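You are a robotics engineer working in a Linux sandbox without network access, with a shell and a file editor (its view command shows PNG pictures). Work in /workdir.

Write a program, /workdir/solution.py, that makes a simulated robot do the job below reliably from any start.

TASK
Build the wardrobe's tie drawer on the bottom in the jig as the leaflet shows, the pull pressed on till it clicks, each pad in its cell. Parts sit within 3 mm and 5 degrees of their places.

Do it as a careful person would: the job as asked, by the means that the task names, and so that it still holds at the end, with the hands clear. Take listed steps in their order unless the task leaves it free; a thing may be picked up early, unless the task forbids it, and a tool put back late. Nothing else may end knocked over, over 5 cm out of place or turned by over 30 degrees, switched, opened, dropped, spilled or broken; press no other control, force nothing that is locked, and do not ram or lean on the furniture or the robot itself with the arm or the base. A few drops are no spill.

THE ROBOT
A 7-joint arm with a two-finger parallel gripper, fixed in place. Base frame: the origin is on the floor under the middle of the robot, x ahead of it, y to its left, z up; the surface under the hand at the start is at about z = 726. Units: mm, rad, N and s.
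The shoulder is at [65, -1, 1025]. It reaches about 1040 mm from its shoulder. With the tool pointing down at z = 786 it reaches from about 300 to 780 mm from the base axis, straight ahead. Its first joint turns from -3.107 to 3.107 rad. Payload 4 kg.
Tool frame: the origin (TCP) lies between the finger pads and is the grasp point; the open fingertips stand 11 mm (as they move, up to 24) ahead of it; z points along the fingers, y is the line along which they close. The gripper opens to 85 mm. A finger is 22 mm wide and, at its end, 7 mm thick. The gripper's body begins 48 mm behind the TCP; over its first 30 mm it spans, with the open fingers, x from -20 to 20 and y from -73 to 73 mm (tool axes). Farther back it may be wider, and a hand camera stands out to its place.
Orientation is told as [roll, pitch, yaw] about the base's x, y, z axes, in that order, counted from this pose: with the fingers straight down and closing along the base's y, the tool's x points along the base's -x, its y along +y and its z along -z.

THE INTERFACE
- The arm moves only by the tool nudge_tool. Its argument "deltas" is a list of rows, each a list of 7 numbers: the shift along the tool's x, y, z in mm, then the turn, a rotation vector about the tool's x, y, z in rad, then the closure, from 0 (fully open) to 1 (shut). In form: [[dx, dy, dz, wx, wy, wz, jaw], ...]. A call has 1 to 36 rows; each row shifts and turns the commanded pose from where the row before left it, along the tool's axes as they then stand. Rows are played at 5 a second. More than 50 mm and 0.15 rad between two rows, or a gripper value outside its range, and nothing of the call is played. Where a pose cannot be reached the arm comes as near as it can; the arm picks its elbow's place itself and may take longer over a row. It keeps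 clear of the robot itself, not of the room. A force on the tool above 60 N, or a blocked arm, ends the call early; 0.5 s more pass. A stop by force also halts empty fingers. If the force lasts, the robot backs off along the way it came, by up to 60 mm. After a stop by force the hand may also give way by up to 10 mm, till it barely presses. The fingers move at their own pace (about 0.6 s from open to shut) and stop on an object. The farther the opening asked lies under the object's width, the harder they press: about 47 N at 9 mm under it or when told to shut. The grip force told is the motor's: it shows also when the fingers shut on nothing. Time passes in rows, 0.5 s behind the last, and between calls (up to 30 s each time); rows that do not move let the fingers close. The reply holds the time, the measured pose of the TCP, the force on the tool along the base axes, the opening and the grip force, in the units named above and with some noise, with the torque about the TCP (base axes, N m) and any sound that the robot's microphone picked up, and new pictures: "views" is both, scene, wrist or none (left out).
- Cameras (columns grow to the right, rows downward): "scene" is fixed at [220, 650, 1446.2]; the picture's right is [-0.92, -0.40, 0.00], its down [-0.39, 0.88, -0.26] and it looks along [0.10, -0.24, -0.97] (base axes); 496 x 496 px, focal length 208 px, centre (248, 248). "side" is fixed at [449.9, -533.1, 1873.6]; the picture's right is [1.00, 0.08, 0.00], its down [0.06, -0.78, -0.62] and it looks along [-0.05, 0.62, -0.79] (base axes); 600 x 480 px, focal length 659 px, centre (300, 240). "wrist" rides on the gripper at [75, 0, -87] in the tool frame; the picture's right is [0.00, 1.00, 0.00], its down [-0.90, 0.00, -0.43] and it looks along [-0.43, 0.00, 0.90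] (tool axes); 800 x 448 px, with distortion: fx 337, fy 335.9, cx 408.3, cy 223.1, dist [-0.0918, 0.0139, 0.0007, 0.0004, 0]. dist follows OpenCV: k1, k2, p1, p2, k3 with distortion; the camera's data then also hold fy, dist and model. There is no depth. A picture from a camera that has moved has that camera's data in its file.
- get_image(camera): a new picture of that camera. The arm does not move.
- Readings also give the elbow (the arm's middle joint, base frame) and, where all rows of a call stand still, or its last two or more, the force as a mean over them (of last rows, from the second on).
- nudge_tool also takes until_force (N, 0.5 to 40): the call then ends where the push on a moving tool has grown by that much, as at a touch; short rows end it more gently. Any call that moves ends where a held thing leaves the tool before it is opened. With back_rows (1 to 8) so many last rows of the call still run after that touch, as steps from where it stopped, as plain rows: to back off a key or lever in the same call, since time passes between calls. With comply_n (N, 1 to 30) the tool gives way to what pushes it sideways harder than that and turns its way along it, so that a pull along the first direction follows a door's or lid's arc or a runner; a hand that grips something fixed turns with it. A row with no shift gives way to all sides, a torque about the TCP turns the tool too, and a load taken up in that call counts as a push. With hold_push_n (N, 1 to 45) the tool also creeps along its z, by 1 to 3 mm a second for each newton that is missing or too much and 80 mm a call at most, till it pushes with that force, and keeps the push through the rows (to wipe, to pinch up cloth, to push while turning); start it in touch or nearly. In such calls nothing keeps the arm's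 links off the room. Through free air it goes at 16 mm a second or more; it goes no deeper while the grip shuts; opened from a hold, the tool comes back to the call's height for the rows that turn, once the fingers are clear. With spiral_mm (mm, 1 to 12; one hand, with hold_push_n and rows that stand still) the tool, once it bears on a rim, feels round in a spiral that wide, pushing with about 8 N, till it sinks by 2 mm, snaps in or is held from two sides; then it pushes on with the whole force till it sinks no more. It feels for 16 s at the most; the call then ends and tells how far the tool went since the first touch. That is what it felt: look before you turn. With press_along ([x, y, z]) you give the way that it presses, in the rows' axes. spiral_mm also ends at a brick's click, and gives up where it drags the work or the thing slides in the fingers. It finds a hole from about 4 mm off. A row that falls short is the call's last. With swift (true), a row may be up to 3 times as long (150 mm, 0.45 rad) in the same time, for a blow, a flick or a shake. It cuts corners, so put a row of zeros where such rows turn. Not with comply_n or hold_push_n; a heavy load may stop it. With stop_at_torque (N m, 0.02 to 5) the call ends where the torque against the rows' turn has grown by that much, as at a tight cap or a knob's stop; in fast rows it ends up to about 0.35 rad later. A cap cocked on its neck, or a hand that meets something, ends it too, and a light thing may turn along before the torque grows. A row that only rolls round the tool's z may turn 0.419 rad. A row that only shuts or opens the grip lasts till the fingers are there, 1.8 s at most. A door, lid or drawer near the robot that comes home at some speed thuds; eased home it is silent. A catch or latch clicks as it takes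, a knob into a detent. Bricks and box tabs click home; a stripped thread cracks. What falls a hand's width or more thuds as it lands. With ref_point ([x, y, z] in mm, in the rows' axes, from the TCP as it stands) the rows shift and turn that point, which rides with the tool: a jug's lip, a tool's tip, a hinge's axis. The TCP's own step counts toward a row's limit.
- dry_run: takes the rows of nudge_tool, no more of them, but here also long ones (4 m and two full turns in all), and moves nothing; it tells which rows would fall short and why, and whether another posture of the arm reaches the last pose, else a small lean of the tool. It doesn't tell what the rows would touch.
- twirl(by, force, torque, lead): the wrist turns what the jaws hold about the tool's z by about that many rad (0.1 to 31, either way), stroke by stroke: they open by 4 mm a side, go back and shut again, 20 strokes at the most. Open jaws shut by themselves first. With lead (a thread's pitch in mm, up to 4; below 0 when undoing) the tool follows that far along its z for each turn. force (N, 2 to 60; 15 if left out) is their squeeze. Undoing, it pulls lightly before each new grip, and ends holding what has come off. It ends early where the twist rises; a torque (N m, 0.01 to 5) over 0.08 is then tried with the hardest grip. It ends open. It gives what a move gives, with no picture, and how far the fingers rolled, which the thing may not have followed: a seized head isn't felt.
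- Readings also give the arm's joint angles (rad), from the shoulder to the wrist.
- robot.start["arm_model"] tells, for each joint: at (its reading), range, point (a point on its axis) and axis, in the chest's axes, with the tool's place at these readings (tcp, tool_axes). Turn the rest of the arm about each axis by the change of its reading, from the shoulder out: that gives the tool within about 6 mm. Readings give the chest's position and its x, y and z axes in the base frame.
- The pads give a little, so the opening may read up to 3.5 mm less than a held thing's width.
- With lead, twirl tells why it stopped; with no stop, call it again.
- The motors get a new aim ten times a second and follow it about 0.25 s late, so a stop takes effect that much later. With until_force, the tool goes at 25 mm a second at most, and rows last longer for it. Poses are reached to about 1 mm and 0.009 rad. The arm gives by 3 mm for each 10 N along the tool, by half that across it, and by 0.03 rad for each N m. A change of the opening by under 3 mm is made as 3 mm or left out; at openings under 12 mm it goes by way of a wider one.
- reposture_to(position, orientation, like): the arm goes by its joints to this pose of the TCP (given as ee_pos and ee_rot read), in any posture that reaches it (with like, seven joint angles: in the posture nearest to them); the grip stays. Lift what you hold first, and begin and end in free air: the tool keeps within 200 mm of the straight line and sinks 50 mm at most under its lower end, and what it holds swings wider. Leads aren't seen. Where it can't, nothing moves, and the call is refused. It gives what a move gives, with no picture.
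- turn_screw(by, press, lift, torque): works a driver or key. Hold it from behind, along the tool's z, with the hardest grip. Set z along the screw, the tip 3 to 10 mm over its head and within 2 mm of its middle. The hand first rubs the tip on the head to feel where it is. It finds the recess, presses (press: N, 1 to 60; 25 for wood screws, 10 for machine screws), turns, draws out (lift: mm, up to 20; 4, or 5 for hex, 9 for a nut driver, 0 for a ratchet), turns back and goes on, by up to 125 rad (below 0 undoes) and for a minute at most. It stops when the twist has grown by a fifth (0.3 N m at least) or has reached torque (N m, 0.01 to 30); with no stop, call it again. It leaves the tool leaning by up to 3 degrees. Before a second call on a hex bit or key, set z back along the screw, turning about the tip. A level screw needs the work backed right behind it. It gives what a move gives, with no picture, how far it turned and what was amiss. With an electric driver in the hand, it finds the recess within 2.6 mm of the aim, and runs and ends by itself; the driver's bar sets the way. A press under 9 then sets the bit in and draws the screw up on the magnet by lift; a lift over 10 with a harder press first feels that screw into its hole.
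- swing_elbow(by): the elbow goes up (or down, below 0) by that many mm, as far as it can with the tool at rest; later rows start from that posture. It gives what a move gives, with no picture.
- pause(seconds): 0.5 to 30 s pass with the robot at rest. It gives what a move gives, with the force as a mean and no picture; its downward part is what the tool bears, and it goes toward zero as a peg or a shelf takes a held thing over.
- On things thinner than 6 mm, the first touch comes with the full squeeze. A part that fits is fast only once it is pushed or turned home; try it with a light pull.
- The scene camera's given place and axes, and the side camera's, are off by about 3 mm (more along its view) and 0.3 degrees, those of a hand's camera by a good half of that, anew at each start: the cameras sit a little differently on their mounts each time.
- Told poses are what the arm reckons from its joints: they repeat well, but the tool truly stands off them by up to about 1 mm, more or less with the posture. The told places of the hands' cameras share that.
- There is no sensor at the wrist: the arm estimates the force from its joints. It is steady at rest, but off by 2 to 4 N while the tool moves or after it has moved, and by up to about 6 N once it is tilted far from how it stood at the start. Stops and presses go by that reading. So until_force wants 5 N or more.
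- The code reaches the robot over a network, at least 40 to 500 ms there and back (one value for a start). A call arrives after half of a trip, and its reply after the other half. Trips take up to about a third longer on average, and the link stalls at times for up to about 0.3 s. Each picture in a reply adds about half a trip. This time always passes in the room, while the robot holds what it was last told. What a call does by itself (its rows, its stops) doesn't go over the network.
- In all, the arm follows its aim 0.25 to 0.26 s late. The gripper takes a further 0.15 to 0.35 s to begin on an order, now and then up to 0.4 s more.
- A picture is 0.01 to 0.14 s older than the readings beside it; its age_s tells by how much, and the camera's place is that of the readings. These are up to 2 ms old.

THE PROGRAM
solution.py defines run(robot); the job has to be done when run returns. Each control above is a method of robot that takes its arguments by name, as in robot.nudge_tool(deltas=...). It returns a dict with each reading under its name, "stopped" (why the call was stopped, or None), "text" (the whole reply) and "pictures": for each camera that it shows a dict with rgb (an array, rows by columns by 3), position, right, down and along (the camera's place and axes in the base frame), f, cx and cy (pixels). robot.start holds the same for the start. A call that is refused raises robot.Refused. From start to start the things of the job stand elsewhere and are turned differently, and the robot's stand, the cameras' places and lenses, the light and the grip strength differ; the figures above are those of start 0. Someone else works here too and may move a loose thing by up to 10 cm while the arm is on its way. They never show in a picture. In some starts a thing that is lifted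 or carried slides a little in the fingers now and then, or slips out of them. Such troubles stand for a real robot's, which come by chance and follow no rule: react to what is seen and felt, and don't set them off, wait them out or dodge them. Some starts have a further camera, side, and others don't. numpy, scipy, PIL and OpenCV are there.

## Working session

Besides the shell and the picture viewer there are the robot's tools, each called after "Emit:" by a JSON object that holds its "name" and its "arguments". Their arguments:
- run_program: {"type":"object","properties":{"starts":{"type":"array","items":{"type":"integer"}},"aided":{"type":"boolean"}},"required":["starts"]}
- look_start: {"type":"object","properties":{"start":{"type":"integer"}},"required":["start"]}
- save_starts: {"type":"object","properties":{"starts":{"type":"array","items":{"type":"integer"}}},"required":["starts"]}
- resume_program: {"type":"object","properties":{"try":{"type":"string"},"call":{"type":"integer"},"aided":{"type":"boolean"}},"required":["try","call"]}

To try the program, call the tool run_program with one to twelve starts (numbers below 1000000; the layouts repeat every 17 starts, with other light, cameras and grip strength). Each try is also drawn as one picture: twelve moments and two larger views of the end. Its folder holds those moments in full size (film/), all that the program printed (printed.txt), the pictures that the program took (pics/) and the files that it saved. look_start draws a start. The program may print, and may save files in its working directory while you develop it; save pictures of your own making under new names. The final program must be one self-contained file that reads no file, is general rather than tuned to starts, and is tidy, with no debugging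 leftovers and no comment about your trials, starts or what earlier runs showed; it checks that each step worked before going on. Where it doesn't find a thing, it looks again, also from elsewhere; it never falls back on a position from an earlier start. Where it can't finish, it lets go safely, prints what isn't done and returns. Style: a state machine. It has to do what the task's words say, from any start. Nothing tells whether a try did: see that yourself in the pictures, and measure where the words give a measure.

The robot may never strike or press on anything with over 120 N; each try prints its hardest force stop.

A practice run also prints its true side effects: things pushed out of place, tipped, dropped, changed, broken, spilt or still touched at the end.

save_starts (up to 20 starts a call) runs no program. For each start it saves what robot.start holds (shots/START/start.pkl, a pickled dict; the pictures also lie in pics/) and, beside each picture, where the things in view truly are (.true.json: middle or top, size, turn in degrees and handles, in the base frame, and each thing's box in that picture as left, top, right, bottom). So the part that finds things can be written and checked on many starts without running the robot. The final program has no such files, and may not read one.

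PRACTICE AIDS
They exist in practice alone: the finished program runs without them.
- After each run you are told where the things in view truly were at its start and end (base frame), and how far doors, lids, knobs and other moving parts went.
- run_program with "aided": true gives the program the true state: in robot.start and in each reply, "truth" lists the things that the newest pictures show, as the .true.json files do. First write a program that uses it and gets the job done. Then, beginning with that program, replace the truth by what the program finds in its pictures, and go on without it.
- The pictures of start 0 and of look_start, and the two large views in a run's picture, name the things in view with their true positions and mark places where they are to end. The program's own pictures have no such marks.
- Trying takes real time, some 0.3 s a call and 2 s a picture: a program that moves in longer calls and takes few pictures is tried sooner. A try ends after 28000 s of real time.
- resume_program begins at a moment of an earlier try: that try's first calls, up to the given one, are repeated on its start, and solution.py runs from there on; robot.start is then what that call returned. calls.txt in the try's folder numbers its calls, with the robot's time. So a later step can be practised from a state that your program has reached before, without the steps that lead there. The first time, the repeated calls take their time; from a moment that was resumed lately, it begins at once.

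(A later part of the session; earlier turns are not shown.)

Emit:
{"name": "run_program", "arguments": {"starts": [197,198,199,200,201,202,203,204,205,206,207,208]}}

```text
start 197: the program ran to its end; ended at 712 s after 375 calls; force stops 0; side effects: none; picture: runs/038_start197/film.png
truly, at the start (base frame, mm): drawer side middle [415.0, 260.0, 755.0], turned -90.0 degrees; drawer side middle [415.0, 310.0, 755.0], turned 90.0 degrees; beech drawer back middle [415.0, 360.0, 759.0], turned -180.0 degrees; walnut drawer front middle [415.0, 410.0, 765.0], turned -180.0 degrees; long divider middle [415.0, -140.0, 753.0], turned 0.0 degrees; long divider middle [415.0, -170.0, 753.0], turned 0.0 degrees; short divider middle [415.0, -200.0, 753.0], turned 0.0 degrees; short divider middle [415.0, -230.0, 753.0], turned 0.0 degrees; short divider middle [415.0, -260.0, 753.0], turned 0.0 degrees; watch cushion middle [392.0, -405.0, 737.0], turned -85.0 degrees; watch cushion middle [291.0, -326.0, 737.0], turned -122.0 degrees; watch cushion middle [693.0, -178.0, 737.0], turned -15.0 degrees; ring pad middle [507.0, -340.0, 735.0], turned -138.0 degrees; ring pad middle [590.0, -147.0, 735.0], turned -51.0 degrees; edge pull middle [583.0, 278.0, 725.0], turned -140.0 degrees; tie drawer leaflet middle [741.0, 108.0, 853.0], turned -90.0 degrees
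truly, at the end (base frame, mm): drawer side middle [415.0, 176.0, 761.0], turned -90.0 degrees; drawer side middle [415.0, -64.0, 761.0], turned 90.0 degrees; beech drawer back middle [511.0, 56.0, 765.0], turned 90.0 degrees; walnut drawer front middle [319.0, 55.0, 771.0], turned -90.0 degrees; long divider middle [384.0, 56.0, 759.0], turned 90.0 degrees; long divider middle [446.0, 56.0, 759.0], turned 90.0 degrees; short divider middle [415.0, 115.0, 759.0], turned 0.0 degrees; short divider middle [415.0, 56.0, 759.0], turned 0.0 degrees; short divider middle [415.0, -2.0, 759.0], turned 0.0 degrees; watch cushion middle [352.0, 85.0, 758.0], turned 0.0 degrees; watch cushion middle [352.0, 26.0, 758.0], turned -89.0 degrees; watch cushion middle [353.0, 144.0, 758.0], turned 1.0 degrees; ring pad middle [415.0, -32.0, 756.0], turned -91.0 degrees; ring pad middle [476.0, -32.0, 756.0], turned -90.0 degrees; edge pull middle [310.0, 55.0, 796.0], turned -90.0 degrees; drawer bottom middle [415.0, 55.0, 736.0], turned -90.0 degrees
The drawer is built.

start 198: the program ran to its end; ended at 750 s after 443 calls; force stops 0; side effects: none; picture: runs/038_start198/film.png
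truly, at the start (base frame, mm): drawer side middle [145.0, 583.0, 755.0], turned -45.0 degrees; drawer side middle [110.0, 619.0, 755.0], turned 135.0 degrees; beech drawer back middle [74.0, 654.0, 759.0], turned -135.0 degrees; walnut drawer front middle [39.0, 689.0, 765.0], turned -135.0 degrees; long divider middle [428.0, 301.0, 753.0], turned 45.0 degrees; long divider middle [449.0, 279.0, 753.0], turned 45.0 degrees; short divider middle [470.0, 258.0, 753.0], turned 45.0 degrees; short divider middle [491.0, 237.0, 753.0], turned 45.0 degrees; short divider middle [513.0, 216.0, 753.0], turned 45.0 degrees; watch cushion middle [479.0, 65.0, 737.0], turned -141.0 degrees; watch cushion middle [553.0, 167.0, 737.0], turned 96.0 degrees; watch cushion middle [626.0, 355.0, 737.0], turned -42.0 degrees; ring pad middle [590.0, 33.0, 735.0], turned 140.0 degrees; ring pad middle [279.0, 675.0, 735.0], turned -127.0 degrees; edge pull middle [407.0, 565.0, 725.0], turned 81.0 degrees; drawer bottom middle [290.0, 438.0, 736.0], turned -45.0 degrees
truly, at the end (base frame, mm): drawer side middle [206.0, 524.0, 761.0], turned -45.0 degrees; drawer side middle [375.0, 353.0, 761.0], turned 135.0 degrees; beech drawer back middle [359.0, 507.0, 765.0], turned 135.0 degrees; walnut drawer front middle [223.0, 371.0, 771.0], turned -45.0 degrees; long divider middle [269.0, 417.0, 759.0], turned 135.0 degrees; long divider middle [312.0, 461.0, 759.0], turned 135.0 degrees; short divider middle [250.0, 480.0, 759.0], turned 45.0 degrees; short divider middle [291.0, 439.0, 759.0], turned 45.0 degrees; short divider middle [332.0, 397.0, 759.0], turned 45.0 degrees; watch cushion middle [267.0, 374.0, 758.0], turned -136.0 degrees; watch cushion middle [225.0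, 415.0, 758.0], turned 134.0 degrees; watch cushion middle [184.0, 457.0, 758.0], turned -45.0 degrees; ring pad middle [352.0, 376.0, 756.0], turned -46.0 degrees; ring pad middle [395.0, 419.0, 756.0], turned 135.0 degrees; edge pull middle [216.0, 364.0, 796.0], turned -45.0 degrees; drawer bottom middle [290.0, 438.0, 736.0], turned -45.0 degrees
middle watch cushion: the hand was stopped on its way (stopped in row 3: the held thing left the tool; the commanded pose is now the measured one)
The drawer is built.

start 199: the program ran to its end; ended at 820 s after 470 calls; force stops 0; side effects: none; picture: runs/038_start199/film.png
truly, at the start (base frame, mm): drawer side middle [415.0, 260.0, 755.0], turned -90.0 degrees; drawer side middle [415.0, 310.0, 755.0], turned 90.0 degrees; beech drawer back middle [510.0, 447.0, 744.0], turned 5.0 degrees; walnut drawer front middle [415.0, 410.0, 765.0], turned -180.0 degrees; long divider middle [415.0, -140.0, 753.0], turned 0.0 degrees; long divider middle [415.0, -170.0, 753.0], turned 0.0 degrees; short divider middle [415.0, -200.0, 753.0], turned 0.0 degrees; short divider middle [415.0, -230.0, 753.0], turned 0.0 degrees; short divider middle [415.0, -260.0, 753.0], turned 0.0 degrees; watch cushion middle [274.0, -235.0, 737.0], turned -100.0 degrees; watch cushion middle [405.0, -350.0, 737.0], turned -83.0 degrees; watch cushion middle [507.0, -383.0, 737.0], turned 11.0 degrees; ring pad middle [681.0, -219.0, 735.0], turned -110.0 degrees; ring pad middle [584.0, 71.0, 735.0], turned -31.0 degrees; edge pull middle [563.0, 266.0, 725.0], turned 126.0 degrees; drawer bottom middle [415.0, 55.0, 736.0], turned -90.0 degrees
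truly, at the end (base frame, mm): drawer side middle [415.0, 175.0, 761.0], turned -89.0 degrees; drawer side middle [416.0, -65.0, 761.0], turned 91.0 degrees; beech drawer back middle [511.0, 56.0, 765.0], turned 90.0 degrees; walnut drawer front middle [319.0, 54.0, 771.0], turned -90.0 degrees; long divider middle [384.0, 55.0, 759.0], turned 90.0 degrees; long divider middle [446.0, 55.0, 759.0], turned 90.0 degrees; short divider middle [415.0, 114.0, 759.0], turned 1.0 degrees; short divider middle [415.0, 55.0, 759.0], turned 0.0 degrees; short divider middle [416.0, -3.0, 759.0], turned 1.0 degrees; watch cushion middle [352.0, 26.0, 758.0], turned -90.0 degrees; watch cushion middle [353.0, 85.0, 758.0], turned 1.0 degrees; watch cushion middle [353.0, 143.0, 758.0], turned 89.0 degrees; ring pad middle [476.0, -32.0, 756.0], turned -90.0 degrees; ring pad middle [415.0, -32.0, 756.0], turned -90.0 degrees; edge pull middle [310.0, 54.0, 796.0], turned -90.0 degrees; drawer bottom middle [415.0, 55.0, 736.0], turned -90.0 degrees
The drawer is built.

start 200: the program ran to its end; ended at 483 s after 283 calls; force stops 0; side effects: none; picture: runs/038_start200/film.png
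truly, at the start (base frame, mm): drawer side middle [465.0, 210.0, 755.0], turned -90.0 degrees; drawer side middle [465.0, 260.0, 755.0], turned 90.0 degrees; beech drawer back middle [465.0, 310.0, 759.0], turned -180.0 degrees; walnut drawer front middle [465.0, 360.0, 765.0], turned -180.0 degrees; long divider middle [465.0, -190.0, 753.0], turned 0.0 degrees; long divider middle [465.0, -220.0, 753.0], turned 0.0 degrees; short divider middle [465.0, -250.0, 753.0], turned 0.0 degrees; short divider middle [465.0, -280.0, 753.0], turned 0.0 degrees; short divider middle [465.0, -310.0, 753.0], turned 0.0 degrees; watch cushion middle [518.0, -487.0, 737.0], turned -9.0 degrees; watch cushion middle [635.0, -293.0, 737.0], turned 91.0 degrees; watch cushion middle [355.0, -382.0, 737.0], turned -137.0 degrees; ring pad middle [754.0, -271.0, 735.0], turned 17.0 degrees; ring pad middle [655.0, -180.0, 735.0], turned -109.0 degrees; edge pull middle [645.0, 41.0, 725.0], turned -98.0 degrees; drawer bottom middle [465.0, 5.0, 736.0], turned -90.0 degrees
truly, at the end (base frame, mm): drawer side middle [465.0, 125.0, 761.0], turned -90.0 degrees; drawer side middle [465.0, -115.0, 761.0], turned 90.0 degrees; beech drawer back middle [515.0, 57.0, 797.0], turned -113.0 degrees; walnut drawer front middle [368.0, 5.0, 771.0], turned -90.0 degrees; long divider middle [465.0, -190.0, 753.0], turned 0.0 degrees; long divider middle [465.0, -218.0, 753.0], turned 0.0 degrees; short divider middle [465.0, -250.0, 753.0], turned 0.0 degrees; short divider middle [465.0, -280.0, 753.0], turned 0.0 degrees; short divider middle [465.0, -310.0, 753.0], turned 0.0 degrees; watch cushion middle [518.0, -487.0, 737.0], turned -9.0 degrees; watch cushion middle [635.0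, -293.0, 737.0], turned 91.0 degrees; watch cushion middle [355.0, -382.0, 737.0], turned -137.0 degrees; ring pad middle [754.0, -271.0, 735.0], turned 17.0 degrees; ring pad middle [655.0, -180.0, 735.0], turned -109.0 degrees; edge pull middle [645.0, 41.0, 725.0], turned -98.0 degrees; drawer bottom middle [465.0, 5.0, 736.0], turned -90.0 degrees
right side: the hand was stopped on its way (stopped in row 4: the held thing left the tool; the commanded pose is now the measured one)
right side: the hand was stopped on its way (stopped in row 28: the held thing left the tool; the commanded pose is now the measured one)
back: the hand was stopped on its way (stopped in row 9: the held thing left the tool; the commanded pose is now the measured one)
back: the hand did not reach its place
back: it found no way there; nothing moved
back: it found no way there; nothing moved
back: it found no way there; nothing moved
back: it found no way there; nothing moved
back: it found no way there; nothing moved
back: it found no way there; nothing moved
back: it found no way there; nothing moved
back: it found no way there; nothing moved
back: it found no way there; nothing moved
back: it found no way there; nothing moved
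back: it found no way there; nothing moved
back: it found no way there; nothing moved
back: it found no way there; nothing moved
back: it found no way there; nothing moved
back: it found no way there; nothing moved
back: it found no way there; nothing moved
back: the hand did not reach its place
Not done: back, near long divider, far long divider, left short divider, middle short divider, right short divider, pull, left watch cushion, middle watch cushion, right watch cushion, near ring pad, far ring pad

start 201: the program ran to its end; ended at 943 s after 481 calls; force stops 0; side effects: none; picture: runs/038_start201/film.png
truly, at the start (base frame, mm): drawer side middle [286.0, 513.0, 755.0], turned -45.0 degrees; drawer side middle [251.0, 548.0, 755.0], turned 135.0 degrees; beech drawer back middle [216.0, 583.0, 759.0], turned -135.0 degrees; walnut drawer front middle [180.0, 619.0, 765.0], turned -135.0 degrees; long divider middle [569.0, 230.0, 753.0], turned 45.0 degrees; long divider middle [590.0, 209.0, 753.0], turned 45.0 degrees; short divider middle [612.0, 187.0, 753.0], turned 45.0 degrees; short divider middle [633.0, 166.0, 753.0], turned 45.0 degrees; short divider middle [654.0, 145.0, 753.0], turned 45.0 degrees; watch cushion middle [761.0, 144.0, 737.0], turned 1.0 degrees; watch cushion middle [610.0, -5.0, 737.0], turned 84.0 degrees; watch cushion middle [821.0, 370.0, 737.0], turned 173.0 degrees; ring pad middle [779.0, 22.0, 735.0], turned -75.0 degrees; ring pad middle [596.0, 443.0, 735.0], turned 90.0 degrees; edge pull middle [372.0, 643.0, 725.0], turned -13.0 degrees; drawer bottom middle [431.0, 368.0, 736.0], turned -45.0 degrees
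truly, at the end (base frame, mm): drawer side middle [347.0, 453.0, 761.0], turned -45.0 degrees; drawer side middle [517.0, 283.0, 761.0], turned 135.0 degrees; beech drawer back middle [500.0, 436.0, 765.0], turned 135.0 degrees; walnut drawer front middle [364.0, 300.0, 771.0], turned -45.0 degrees; long divider middle [410.0, 346.0, 759.0], turned -45.0 degrees; long divider middle [454.0, 390.0, 759.0], turned -45.0 degrees; short divider middle [391.0, 409.0, 759.0], turned 45.0 degrees; short divider middle [432.0, 368.0, 759.0], turned -135.0 degrees; short divider middle [473.0, 327.0, 759.0], turned 45.0 degrees; watch cushion middle [367.0, 343.0, 758.0], turned 45.0 degrees; watch cushion middle [408.0, 303.0, 758.0], turned 135.0 degrees; watch cushion middle [326.0, 385.0, 758.0], turned -45.0 degrees; ring pad middle [494.0, 306.0, 756.0], turned -45.0 degrees; ring pad middle [537.0, 350.0, 756.0], turned 135.0 degrees; edge pull middle [358.0, 294.0, 796.0], turned -45.0 degrees; drawer bottom middle [432.0, 368.0, 736.0], turned -45.0 degrees
middle short divider: the hand was stopped on its way (stopped in row 5: the held thing left the tool; the commanded pose is now the measured one)
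pull: the fingers did not get it
The drawer is built.

start 202: the program ran to its end; ended at 780 s after 419 calls; force stops 0; side effects: none; picture: runs/038_start202/film.png
truly, at the start (base frame, mm): drawer side middle [180.0, 619.0, 755.0], turned -45.0 degrees; drawer side middle [145.0, 654.0, 755.0], turned 135.0 degrees; beech drawer back middle [110.0, 689.0, 759.0], turned -135.0 degrees; walnut drawer front middle [74.0, 725.0, 765.0], turned -135.0 degrees; long divider middle [463.0, 336.0, 753.0], turned 45.0 degrees; long divider middle [484.0, 315.0, 753.0], turned 45.0 degrees; short divider middle [506.0, 293.0, 753.0], turned 45.0 degrees; short divider middle [527.0, 272.0, 753.0], turned 45.0 degrees; short divider middle [548.0, 251.0, 753.0], turned 45.0 degrees; watch cushion middle [423.0, 170.0, 737.0], turned -9.0 degrees; watch cushion middle [680.0, 314.0, 737.0], turned -154.0 degrees; watch cushion middle [735.0, 507.0, 737.0], turned 43.0 degrees; ring pad middle [672.0, 205.0, 735.0], turned -78.0 degrees; ring pad middle [565.0, 477.0, 735.0], turned -67.0 degrees; edge pull middle [374.0, 677.0, 725.0], turned -47.0 degrees; drawer bottom middle [325.0, 474.0, 736.0], turned -45.0 degrees
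truly, at the end (base frame, mm): drawer side middle [241.0, 558.0, 761.0], turned -45.0 degrees; drawer side middle [411.0, 389.0, 761.0], turned 135.0 degrees; beech drawer back middle [394.0, 542.0, 765.0], turned 135.0 degrees; walnut drawer front middle [257.0, 406.0, 771.0], turned -45.0 degrees; long divider middle [304.0, 452.0, 759.0], turned 135.0 degrees; long divider middle [348.0, 496.0, 759.0], turned 135.0 degrees; short divider middle [285.0, 515.0, 759.0], turned 45.0 degrees; short divider middle [326.0, 473.0, 759.0], turned 45.0 degrees; short divider middle [367.0, 433.0, 759.0], turned 45.0 degrees; watch cushion middle [302.0, 409.0, 758.0], turned 45.0 degrees; watch cushion middle [260.0, 450.0, 758.0], turned -135.0 degrees; watch cushion middle [219.0, 493.0, 758.0], turned 45.0 degrees; ring pad middle [387.0, 411.0, 756.0], turned -46.0 degrees; ring pad middle [431.0, 455.0, 756.0], turned -45.0 degrees; edge pull middle [251.0, 399.0, 796.0], turned -45.0 degrees; drawer bottom middle [325.0, 473.0, 736.0], turned -45.0 degrees
The drawer is built.

start 203: the program ran to its end; ended at 869 s after 437 calls; force stops 0; side effects: none; picture: runs/038_start203/film.png
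truly, at the start (base frame, mm): drawer side middle [180.0, 619.0, 755.0], turned -45.0 degrees; drawer side middle [145.0, 654.0, 755.0], turned 135.0 degrees; beech drawer back middle [5.0, 786.0, 744.0], turned 72.0 degrees; walnut drawer front middle [74.0, 725.0, 765.0], turned -135.0 degrees; long divider middle [463.0, 336.0, 753.0], turned 45.0 degrees; long divider middle [484.0, 315.0, 753.0], turned 45.0 degrees; short divider middle [506.0, 293.0, 753.0], turned 45.0 degrees; short divider middle [527.0, 272.0, 753.0], turned 45.0 degrees; short divider middle [548.0, 251.0, 753.0], turned 45.0 degrees; watch cushion middle [685.0, 308.0, 737.0], turned -60.0 degrees; watch cushion middle [643.0, 221.0, 737.0], turned 124.0 degrees; watch cushion middle [643.0, 420.0, 737.0], turned -136.0 degrees; ring pad middle [576.0, 160.0, 735.0], turned -138.0 degrees; ring pad middle [313.0, 248.0, 735.0], turned 155.0 degrees; edge pull middle [393.0, 675.0, 725.0], turned -21.0 degrees; drawer bottom middle [325.0, 474.0, 736.0], turned -45.0 degrees
truly, at the end (base frame, mm): drawer side middle [241.0, 559.0, 761.0], turned -45.0 degrees; drawer side middle [410.0, 389.0, 761.0], turned 135.0 degrees; beech drawer back middle [393.0, 542.0, 765.0], turned 135.0 degrees; walnut drawer front middle [258.0, 406.0, 771.0], turned -45.0 degrees; long divider middle [304.0, 452.0, 759.0], turned 135.0 degrees; long divider middle [347.0, 496.0, 759.0], turned 135.0 degrees; short divider middle [284.0, 515.0, 759.0], turned 45.0 degrees; short divider middle [325.0, 474.0, 759.0], turned 45.0 degrees; short divider middle [367.0, 433.0, 759.0], turned 45.0 degrees; watch cushion middle [261.0, 450.0, 758.0], turned -45.0 degrees; watch cushion middle [302.0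, 409.0, 758.0], turned 135.0 degrees; watch cushion middle [220.0, 492.0, 758.0], turned -135.0 degrees; ring pad middle [387.0, 412.0, 756.0], turned -45.0 degrees; ring pad middle [432.0, 457.0, 756.0], turned 135.0 degrees; edge pull middle [251.0, 400.0, 796.0], turned -45.0 degrees; drawer bottom middle [325.0, 474.0, 736.0], turned -45.0 degrees
far ring pad: the fingers met something
The drawer is built.

start 204: the program ran to its end; ended at 757 s after 431 calls; force stops 0; side effects: none; picture: runs/038_start204/film.png
truly, at the start (base frame, mm): drawer side middle [145.0, 583.0, 755.0], turned -45.0 degrees; drawer side middle [110.0, 619.0, 755.0], turned 135.0 degrees; beech drawer back middle [260.0, 679.0, 744.0], turned 147.0 degrees; walnut drawer front middle [39.0, 689.0, 765.0], turned -135.0 degrees; long divider middle [428.0, 301.0, 753.0], turned 45.0 degrees; long divider middle [449.0, 279.0, 753.0], turned 45.0 degrees; short divider middle [470.0, 258.0, 753.0], turned 45.0 degrees; short divider middle [491.0, 237.0, 753.0], turned 45.0 degrees; short divider middle [513.0, 216.0, 753.0], turned 45.0 degrees; watch cushion middle [507.0, 12.0, 737.0], turned -122.0 degrees; watch cushion middle [525.0, 105.0, 737.0], turned -6.0 degrees; watch cushion middle [714.0, 248.0, 737.0], turned -123.0 degrees; ring pad middle [726.0, 412.0, 735.0], turned 148.0 degrees; ring pad middle [403.0, 559.0, 735.0], turned 112.0 degrees; edge pull middle [528.0, 388.0, 725.0], turned -153.0 degrees; drawer bottom middle [290.0, 438.0, 736.0], turned -45.0 degrees
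truly, at the end (base frame, mm): drawer side middle [205.0, 523.0, 761.0], turned -45.0 degrees; drawer side middle [375.0, 353.0, 761.0], turned 135.0 degrees; beech drawer back middle [358.0, 506.0, 765.0], turned 135.0 degrees; walnut drawer front middle [221.0, 371.0, 771.0], turned -45.0 degrees; long divider middle [267.0, 417.0, 759.0], turned 135.0 degrees; long divider middle [311.0, 460.0, 759.0], turned 135.0 degrees; short divider middle [248.0, 480.0, 759.0], turned 45.0 degrees; short divider middle [290.0, 438.0, 759.0], turned 45.0 degrees; short divider middle [331.0, 397.0, 759.0], turned 45.0 degrees; watch cushion middle [267.0, 374.0, 758.0], turned -135.0 degrees; watch cushion middle [225.0, 415.0, 758.0], turned 45.0 degrees; watch cushion middle [184.0, 457.0, 758.0], turned -135.0 degrees; ring pad middle [397.0, 420.0, 756.0], turned 135.0 degrees; ring pad middle [352.0, 376.0, 756.0], turned 135.0 degrees; edge pull middle [215.0, 364.0, 796.0], turned -45.0 degrees; drawer bottom middle [290.0, 438.0, 736.0], turned -45.0 degrees
The drawer is built.

start 205: the program ran to its end; ended at 704 s after 413 calls; force stops 0; side effects: none; picture: runs/038_start205/film.png
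truly, at the start (base frame, mm): drawer side middle [415.0, 160.0, 755.0], turned -90.0 degrees; drawer side middle [415.0, 210.0, 755.0], turned 90.0 degrees; beech drawer back middle [415.0, 260.0, 759.0], turned -180.0 degrees; walnut drawer front middle [415.0, 310.0, 765.0], turned -180.0 degrees; long divider middle [415.0, -240.0, 753.0], turned 0.0 degrees; long divider middle [415.0, -270.0, 753.0], turned 0.0 degrees; short divider middle [415.0, -300.0, 753.0], turned 0.0 degrees; short divider middle [415.0, -330.0, 753.0], turned 0.0 degrees; short divider middle [415.0, -360.0, 753.0], turned 0.0 degrees; watch cushion middle [279.0, -360.0, 737.0], turned -9.0 degrees; watch cushion middle [293.0, -495.0, 737.0], turned -47.0 degrees; watch cushion middle [396.0, -504.0, 737.0], turned 36.0 degrees; ring pad middle [523.0, -426.0, 735.0], turned 90.0 degrees; ring pad middle [577.0, -296.0, 735.0], turned 88.0 degrees; edge pull middle [584.0, -44.0, 725.0], turned -95.0 degrees; tie drawer leaflet middle [742.0, -64.0, 853.0], turned -92.0 degrees
truly, at the end (base frame, mm): drawer side middle [415.0, 75.0, 761.0], turned -90.0 degrees; drawer side middle [415.0, -165.0, 761.0], turned 90.0 degrees; beech drawer back middle [512.0, -45.0, 765.0], turned 90.0 degrees; walnut drawer front middle [319.0, -45.0, 771.0], turned -90.0 degrees; long divider middle [384.0, -45.0, 759.0], turned -90.0 degrees; long divider middle [446.0, -45.0, 759.0], turned -90.0 degrees; short divider middle [415.0, 14.0, 759.0], turned 0.0 degrees; short divider middle [416.0, -45.0, 759.0], turned 0.0 degrees; short divider middle [415.0, -104.0, 759.0], turned 0.0 degrees; watch cushion middle [353.0, -74.0, 758.0], turned 91.0 degrees; watch cushion middle [352.0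, -16.0, 758.0], turned -1.0 degrees; watch cushion middle [355.0, 42.0, 758.0], turned 88.0 degrees; ring pad middle [415.0, -133.0, 756.0], turned 89.0 degrees; ring pad middle [477.0, -133.0, 756.0], turned 90.0 degrees; edge pull middle [310.0, -45.0, 796.0], turned -90.0 degrees; drawer bottom middle [415.0, -45.0, 736.0], turned -90.0 degrees
The drawer is built.

start 206: the program ran to its end; ended at 791 s after 407 calls; force stops 0; side effects: none; picture: runs/038_start206/film.png
truly, at the start (base frame, mm): drawer side middle [251.0, 548.0, 755.0], turned -45.0 degrees; drawer side middle [216.0, 583.0, 755.0], turned 135.0 degrees; beech drawer back middle [180.0, 619.0, 759.0], turned -135.0 degrees; walnut drawer front middle [145.0, 654.0, 765.0], turned -135.0 degrees; long divider middle [534.0, 265.0, 753.0], turned 45.0 degrees; long divider middle [555.0, 244.0, 753.0], turned 45.0 degrees; short divider middle [576.0, 223.0, 753.0], turned 45.0 degrees; short divider middle [598.0, 202.0, 753.0], turned 45.0 degrees; short divider middle [619.0, 180.0, 753.0], turned 45.0 degrees; watch cushion middle [645.0, -21.0, 737.0], turned 92.0 degrees; watch cushion middle [764.0, 279.0, 737.0], turned 61.0 degrees; watch cushion middle [633.0, 87.0, 737.0], turned -53.0 degrees; ring pad middle [756.0, 160.0, 735.0], turned 81.0 degrees; ring pad middle [676.0, 358.0, 735.0], turned 50.0 degrees; edge pull middle [307.0, 697.0, 725.0], turned -63.0 degrees; shelf pin pack middle [728.0, -71.0, 733.0], turned 41.0 degrees
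truly, at the end (base frame, mm): drawer side middle [311.0, 488.0, 761.0], turned -45.0 degrees; drawer side middle [480.0, 318.0, 761.0], turned 135.0 degrees; beech drawer back middle [463.0, 471.0, 765.0], turned 135.0 degrees; walnut drawer front middle [327.0, 335.0, 771.0], turned -45.0 degrees; long divider middle [373.0, 382.0, 759.0], turned 135.0 degrees; long divider middle [417.0, 425.0, 759.0], turned 135.0 degrees; short divider middle [354.0, 445.0, 759.0], turned 45.0 degrees; short divider middle [395.0, 403.0, 759.0], turned 45.0 degrees; short divider middle [436.0, 362.0, 759.0], turned 45.0 degrees; watch cushion middle [373.0, 339.0, 758.0], turned 135.0 degrees; watch cushion middle [291.0, 422.0, 758.0], turned 45.0 degrees; watch cushion middle [331.0, 380.0, 758.0], turned -45.0 degrees; ring pad middle [502.0, 385.0, 756.0], turned 136.0 degrees; ring pad middle [459.0, 340.0, 756.0], turned -45.0 degrees; edge pull middle [320.0, 329.0, 796.0], turned -45.0 degrees; drawer bottom middle [396.0, 403.0, 736.0], turned -45.0 degrees
left side: it has slid too far in the fingers
The drawer is built.

start 207: the program ran to its end; ended at 735 s after 418 calls; force stops 0; side effects: none; picture: runs/038_start207/film.png
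truly, at the start (base frame, mm): drawer side middle [465.0, 260.0, 755.0], turned -90.0 degrees; drawer side middle [465.0, 310.0, 755.0], turned 90.0 degrees; beech drawer back middle [469.0, 478.0, 744.0], turned -18.0 degrees; walnut drawer front middle [465.0, 410.0, 765.0], turned -180.0 degrees; long divider middle [465.0, -140.0, 753.0], turned 0.0 degrees; long divider middle [465.0, -170.0, 753.0], turned 0.0 degrees; short divider middle [465.0, -200.0, 753.0], turned 0.0 degrees; short divider middle [465.0, -230.0, 753.0], turned 0.0 degrees; short divider middle [465.0, -260.0, 753.0], turned 0.0 degrees; watch cushion middle [758.0, -252.0, 737.0], turned -102.0 degrees; watch cushion middle [605.0, -347.0, 737.0], turned 84.0 degrees; watch cushion middle [373.0, -400.0, 737.0], turned 72.0 degrees; ring pad middle [628.0, -436.0, 735.0], turned -60.0 degrees; ring pad middle [647.0, -207.0, 735.0], turned -169.0 degrees; edge pull middle [647.0, -98.0, 725.0], turned -68.0 degrees; drawer bottom middle [465.0, 55.0, 736.0], turned -90.0 degrees
truly, at the end (base frame, mm): drawer side middle [465.0, 175.0, 761.0], turned -90.0 degrees; drawer side middle [465.0, -65.0, 761.0], turned 90.0 degrees; beech drawer back middle [561.0, 56.0, 765.0], turned 90.0 degrees; walnut drawer front middle [369.0, 55.0, 771.0], turned -90.0 degrees; long divider middle [434.0, 55.0, 759.0], turned 90.0 degrees; long divider middle [496.0, 55.0, 759.0], turned 90.0 degrees; short divider middle [464.0, 114.0, 759.0], turned 0.0 degrees; short divider middle [465.0, 56.0, 759.0], turned 0.0 degrees; short divider middle [466.0, -3.0, 759.0], turned 0.0 degrees; watch cushion middle [402.0, 143.0, 758.0], turned -90.0 degrees; watch cushion middle [402.0, 85.0,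 758.0], turned 90.0 degrees; watch cushion middle [403.0, 26.0, 758.0], turned 89.0 degrees; ring pad middle [465.0, -32.0, 756.0], turned -90.0 degrees; ring pad middle [526.0, -32.0, 756.0], turned -88.0 degrees; edge pull middle [360.0, 55.0, 796.0], turned -90.0 degrees; drawer bottom middle [465.0, 55.0, 736.0], turned -90.0 degrees
far ring pad: the fingers met something
The drawer is built.

start 208: the program ran to its end; ended at 656 s after 423 calls; force stops 0; side effects: none; picture: runs/038_start208/film.png
truly, at the start (base frame, mm): drawer side middle [216.0, 513.0, 755.0], turned -45.0 degrees; drawer side middle [180.0, 548.0, 755.0], turned 135.0 degrees; beech drawer back middle [145.0, 583.0, 759.0], turned -135.0 degrees; walnut drawer front middle [110.0, 619.0, 765.0], turned -135.0 degrees; long divider middle [499.0, 230.0, 753.0], turned 45.0 degrees; long divider middle [520.0, 209.0, 753.0], turned 45.0 degrees; short divider middle [541.0, 187.0, 753.0], turned 45.0 degrees; short divider middle [562.0, 166.0, 753.0], turned 45.0 degrees; short divider middle [583.0, 145.0, 753.0], turned 45.0 degrees; watch cushion middle [617.0, -55.0, 737.0], turned 106.0 degrees; watch cushion middle [458.0, 66.0, 737.0], turned 115.0 degrees; watch cushion middle [539.0, -6.0, 737.0], turned 165.0 degrees; ring pad middle [707.0, 121.0, 735.0], turned -145.0 degrees; ring pad middle [717.0, 303.0, 735.0], turned -130.0 degrees; edge pull middle [464.0, 507.0, 725.0], turned 81.0 degrees; drawer bottom middle [361.0, 368.0, 736.0], turned -45.0 degrees
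truly, at the end (base frame, mm): drawer side middle [276.0, 453.0, 761.0], turned -45.0 degrees; drawer side middle [446.0, 283.0, 761.0], turned 135.0 degrees; beech drawer back middle [429.0, 436.0, 765.0], turned 135.0 degrees; walnut drawer front middle [293.0, 301.0, 771.0], turned -45.0 degrees; long divider middle [339.0, 347.0, 759.0], turned 135.0 degrees; long divider middle [383.0, 390.0, 759.0], turned 135.0 degrees; short divider middle [320.0, 410.0, 759.0], turned 45.0 degrees; short divider middle [361.0, 369.0, 759.0], turned 45.0 degrees; short divider middle [402.0, 327.0, 759.0], turned 45.0 degrees; watch cushion middle [255.0, 386.0, 758.0], turned 134.0 degrees; watch cushion middle [337.0, 304.0, 758.0], turned 135.0 degrees; watch cushion middle [296.0, 345.0, 758.0], turned -135.0 degrees; ring pad middle [466.0, 349.0, 756.0], turned -44.0 degrees; ring pad middle [422.0, 306.0, 756.0], turned 135.0 degrees; edge pull middle [287.0, 294.0, 796.0], turned -45.0 degrees; drawer bottom middle [361.0, 368.0, 736.0], turned -45.0 degrees
The drawer is built.
```

```bash
cd /workdir && cmp solution.py final_038.py && echo same; tail -75 runs/038_start200/calls.txt | awk '{printf "%s:%s%s ",$1,$2,($4=="nudge_tool"?"":"("$4")")}'; echo; grep -n reposture runs/038_start200/calls.txt; ls runs/038_start200/pics | grep wrist.png | tail -12 | tr '\n' ' '; ls runs/038_start200/film; grep -h -A6 "^UNWIND" runs/0[23]*/notes.txt | grep "UNWIND" | cut -c1-120
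```

```text
same
193:399.6 194:400.8 195:403.2 196:405.5 197:406.3 198:409.4 199:412.1 200:415.1 201:416.5 202:417.9 203:418.8 204:420.0 205:421.1 206:422.4 207:423.7 208:425.6 209:426.8 210:427.6 211:429.1 212:433.2 213:434.1 214:435.0 215:436.0 216:436.8 217:437.9 218:438.8 219:439.7 220:440.5 221:441.5 222:442.4 223:443.2 224:444.2 225:445.0 226:445.9 227:446.9 228:447.7 229:448.5 230:449.5 231:450.4 232:451.2 233:452.2 234:453.0 235:453.9 236:454.9 237:455.7 238:456.5 239:457.5 240:458.4 241:459.2 242:460.2 243:461.0 244:461.9 245:462.9 246:463.7 247:464.6 248:465.5 249:466.4 250:467.2 251:468.2 252:469.0 253:469.9 254:470.9 255:471.7 256:472.6 257:473.5 258:474.4 259:475.2 260:476.2 261:477.1 262:477.9 263:478.9 264:480.1 265:481.1 266:482.2 267:483.3 
2:2 9.8 s reposture_to
213_wrist.png 217_wrist.png 219_wrist.png 224_wrist.png 225_wrist.png 226_wrist.png 227_wrist.png 244_wrist.png 248_wrist.png 250_wrist.png 251_wrist.png 252_wrist.png 00_0s.png
01_30s.png
02_47s.png
03_68s.png
04_91s.png
05_128s.png
06_166s.png
07_213s.png
08_266s.png
09_331s.png
10_397s.png
11_483s.png
UNWIND [2.653, -0.284, 1.745, 1.791, 0.443, 0.897, -0.372]
UNWIND [1.466, -0.377, 1.454, 1.852, 0.614, 0.97, -0.55]
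UNWIND [-0.651, 0.143, -0.62, 2.032, -1.035, 0.67, -1.492]
UNWIND [2.066, -0.101, 1.772, 1.855, 0.154, 0.831, -0.11]
UNWIND [1.29, 0.827, 1.738, 1.892, -0.012, 1.031, 0.361]
```

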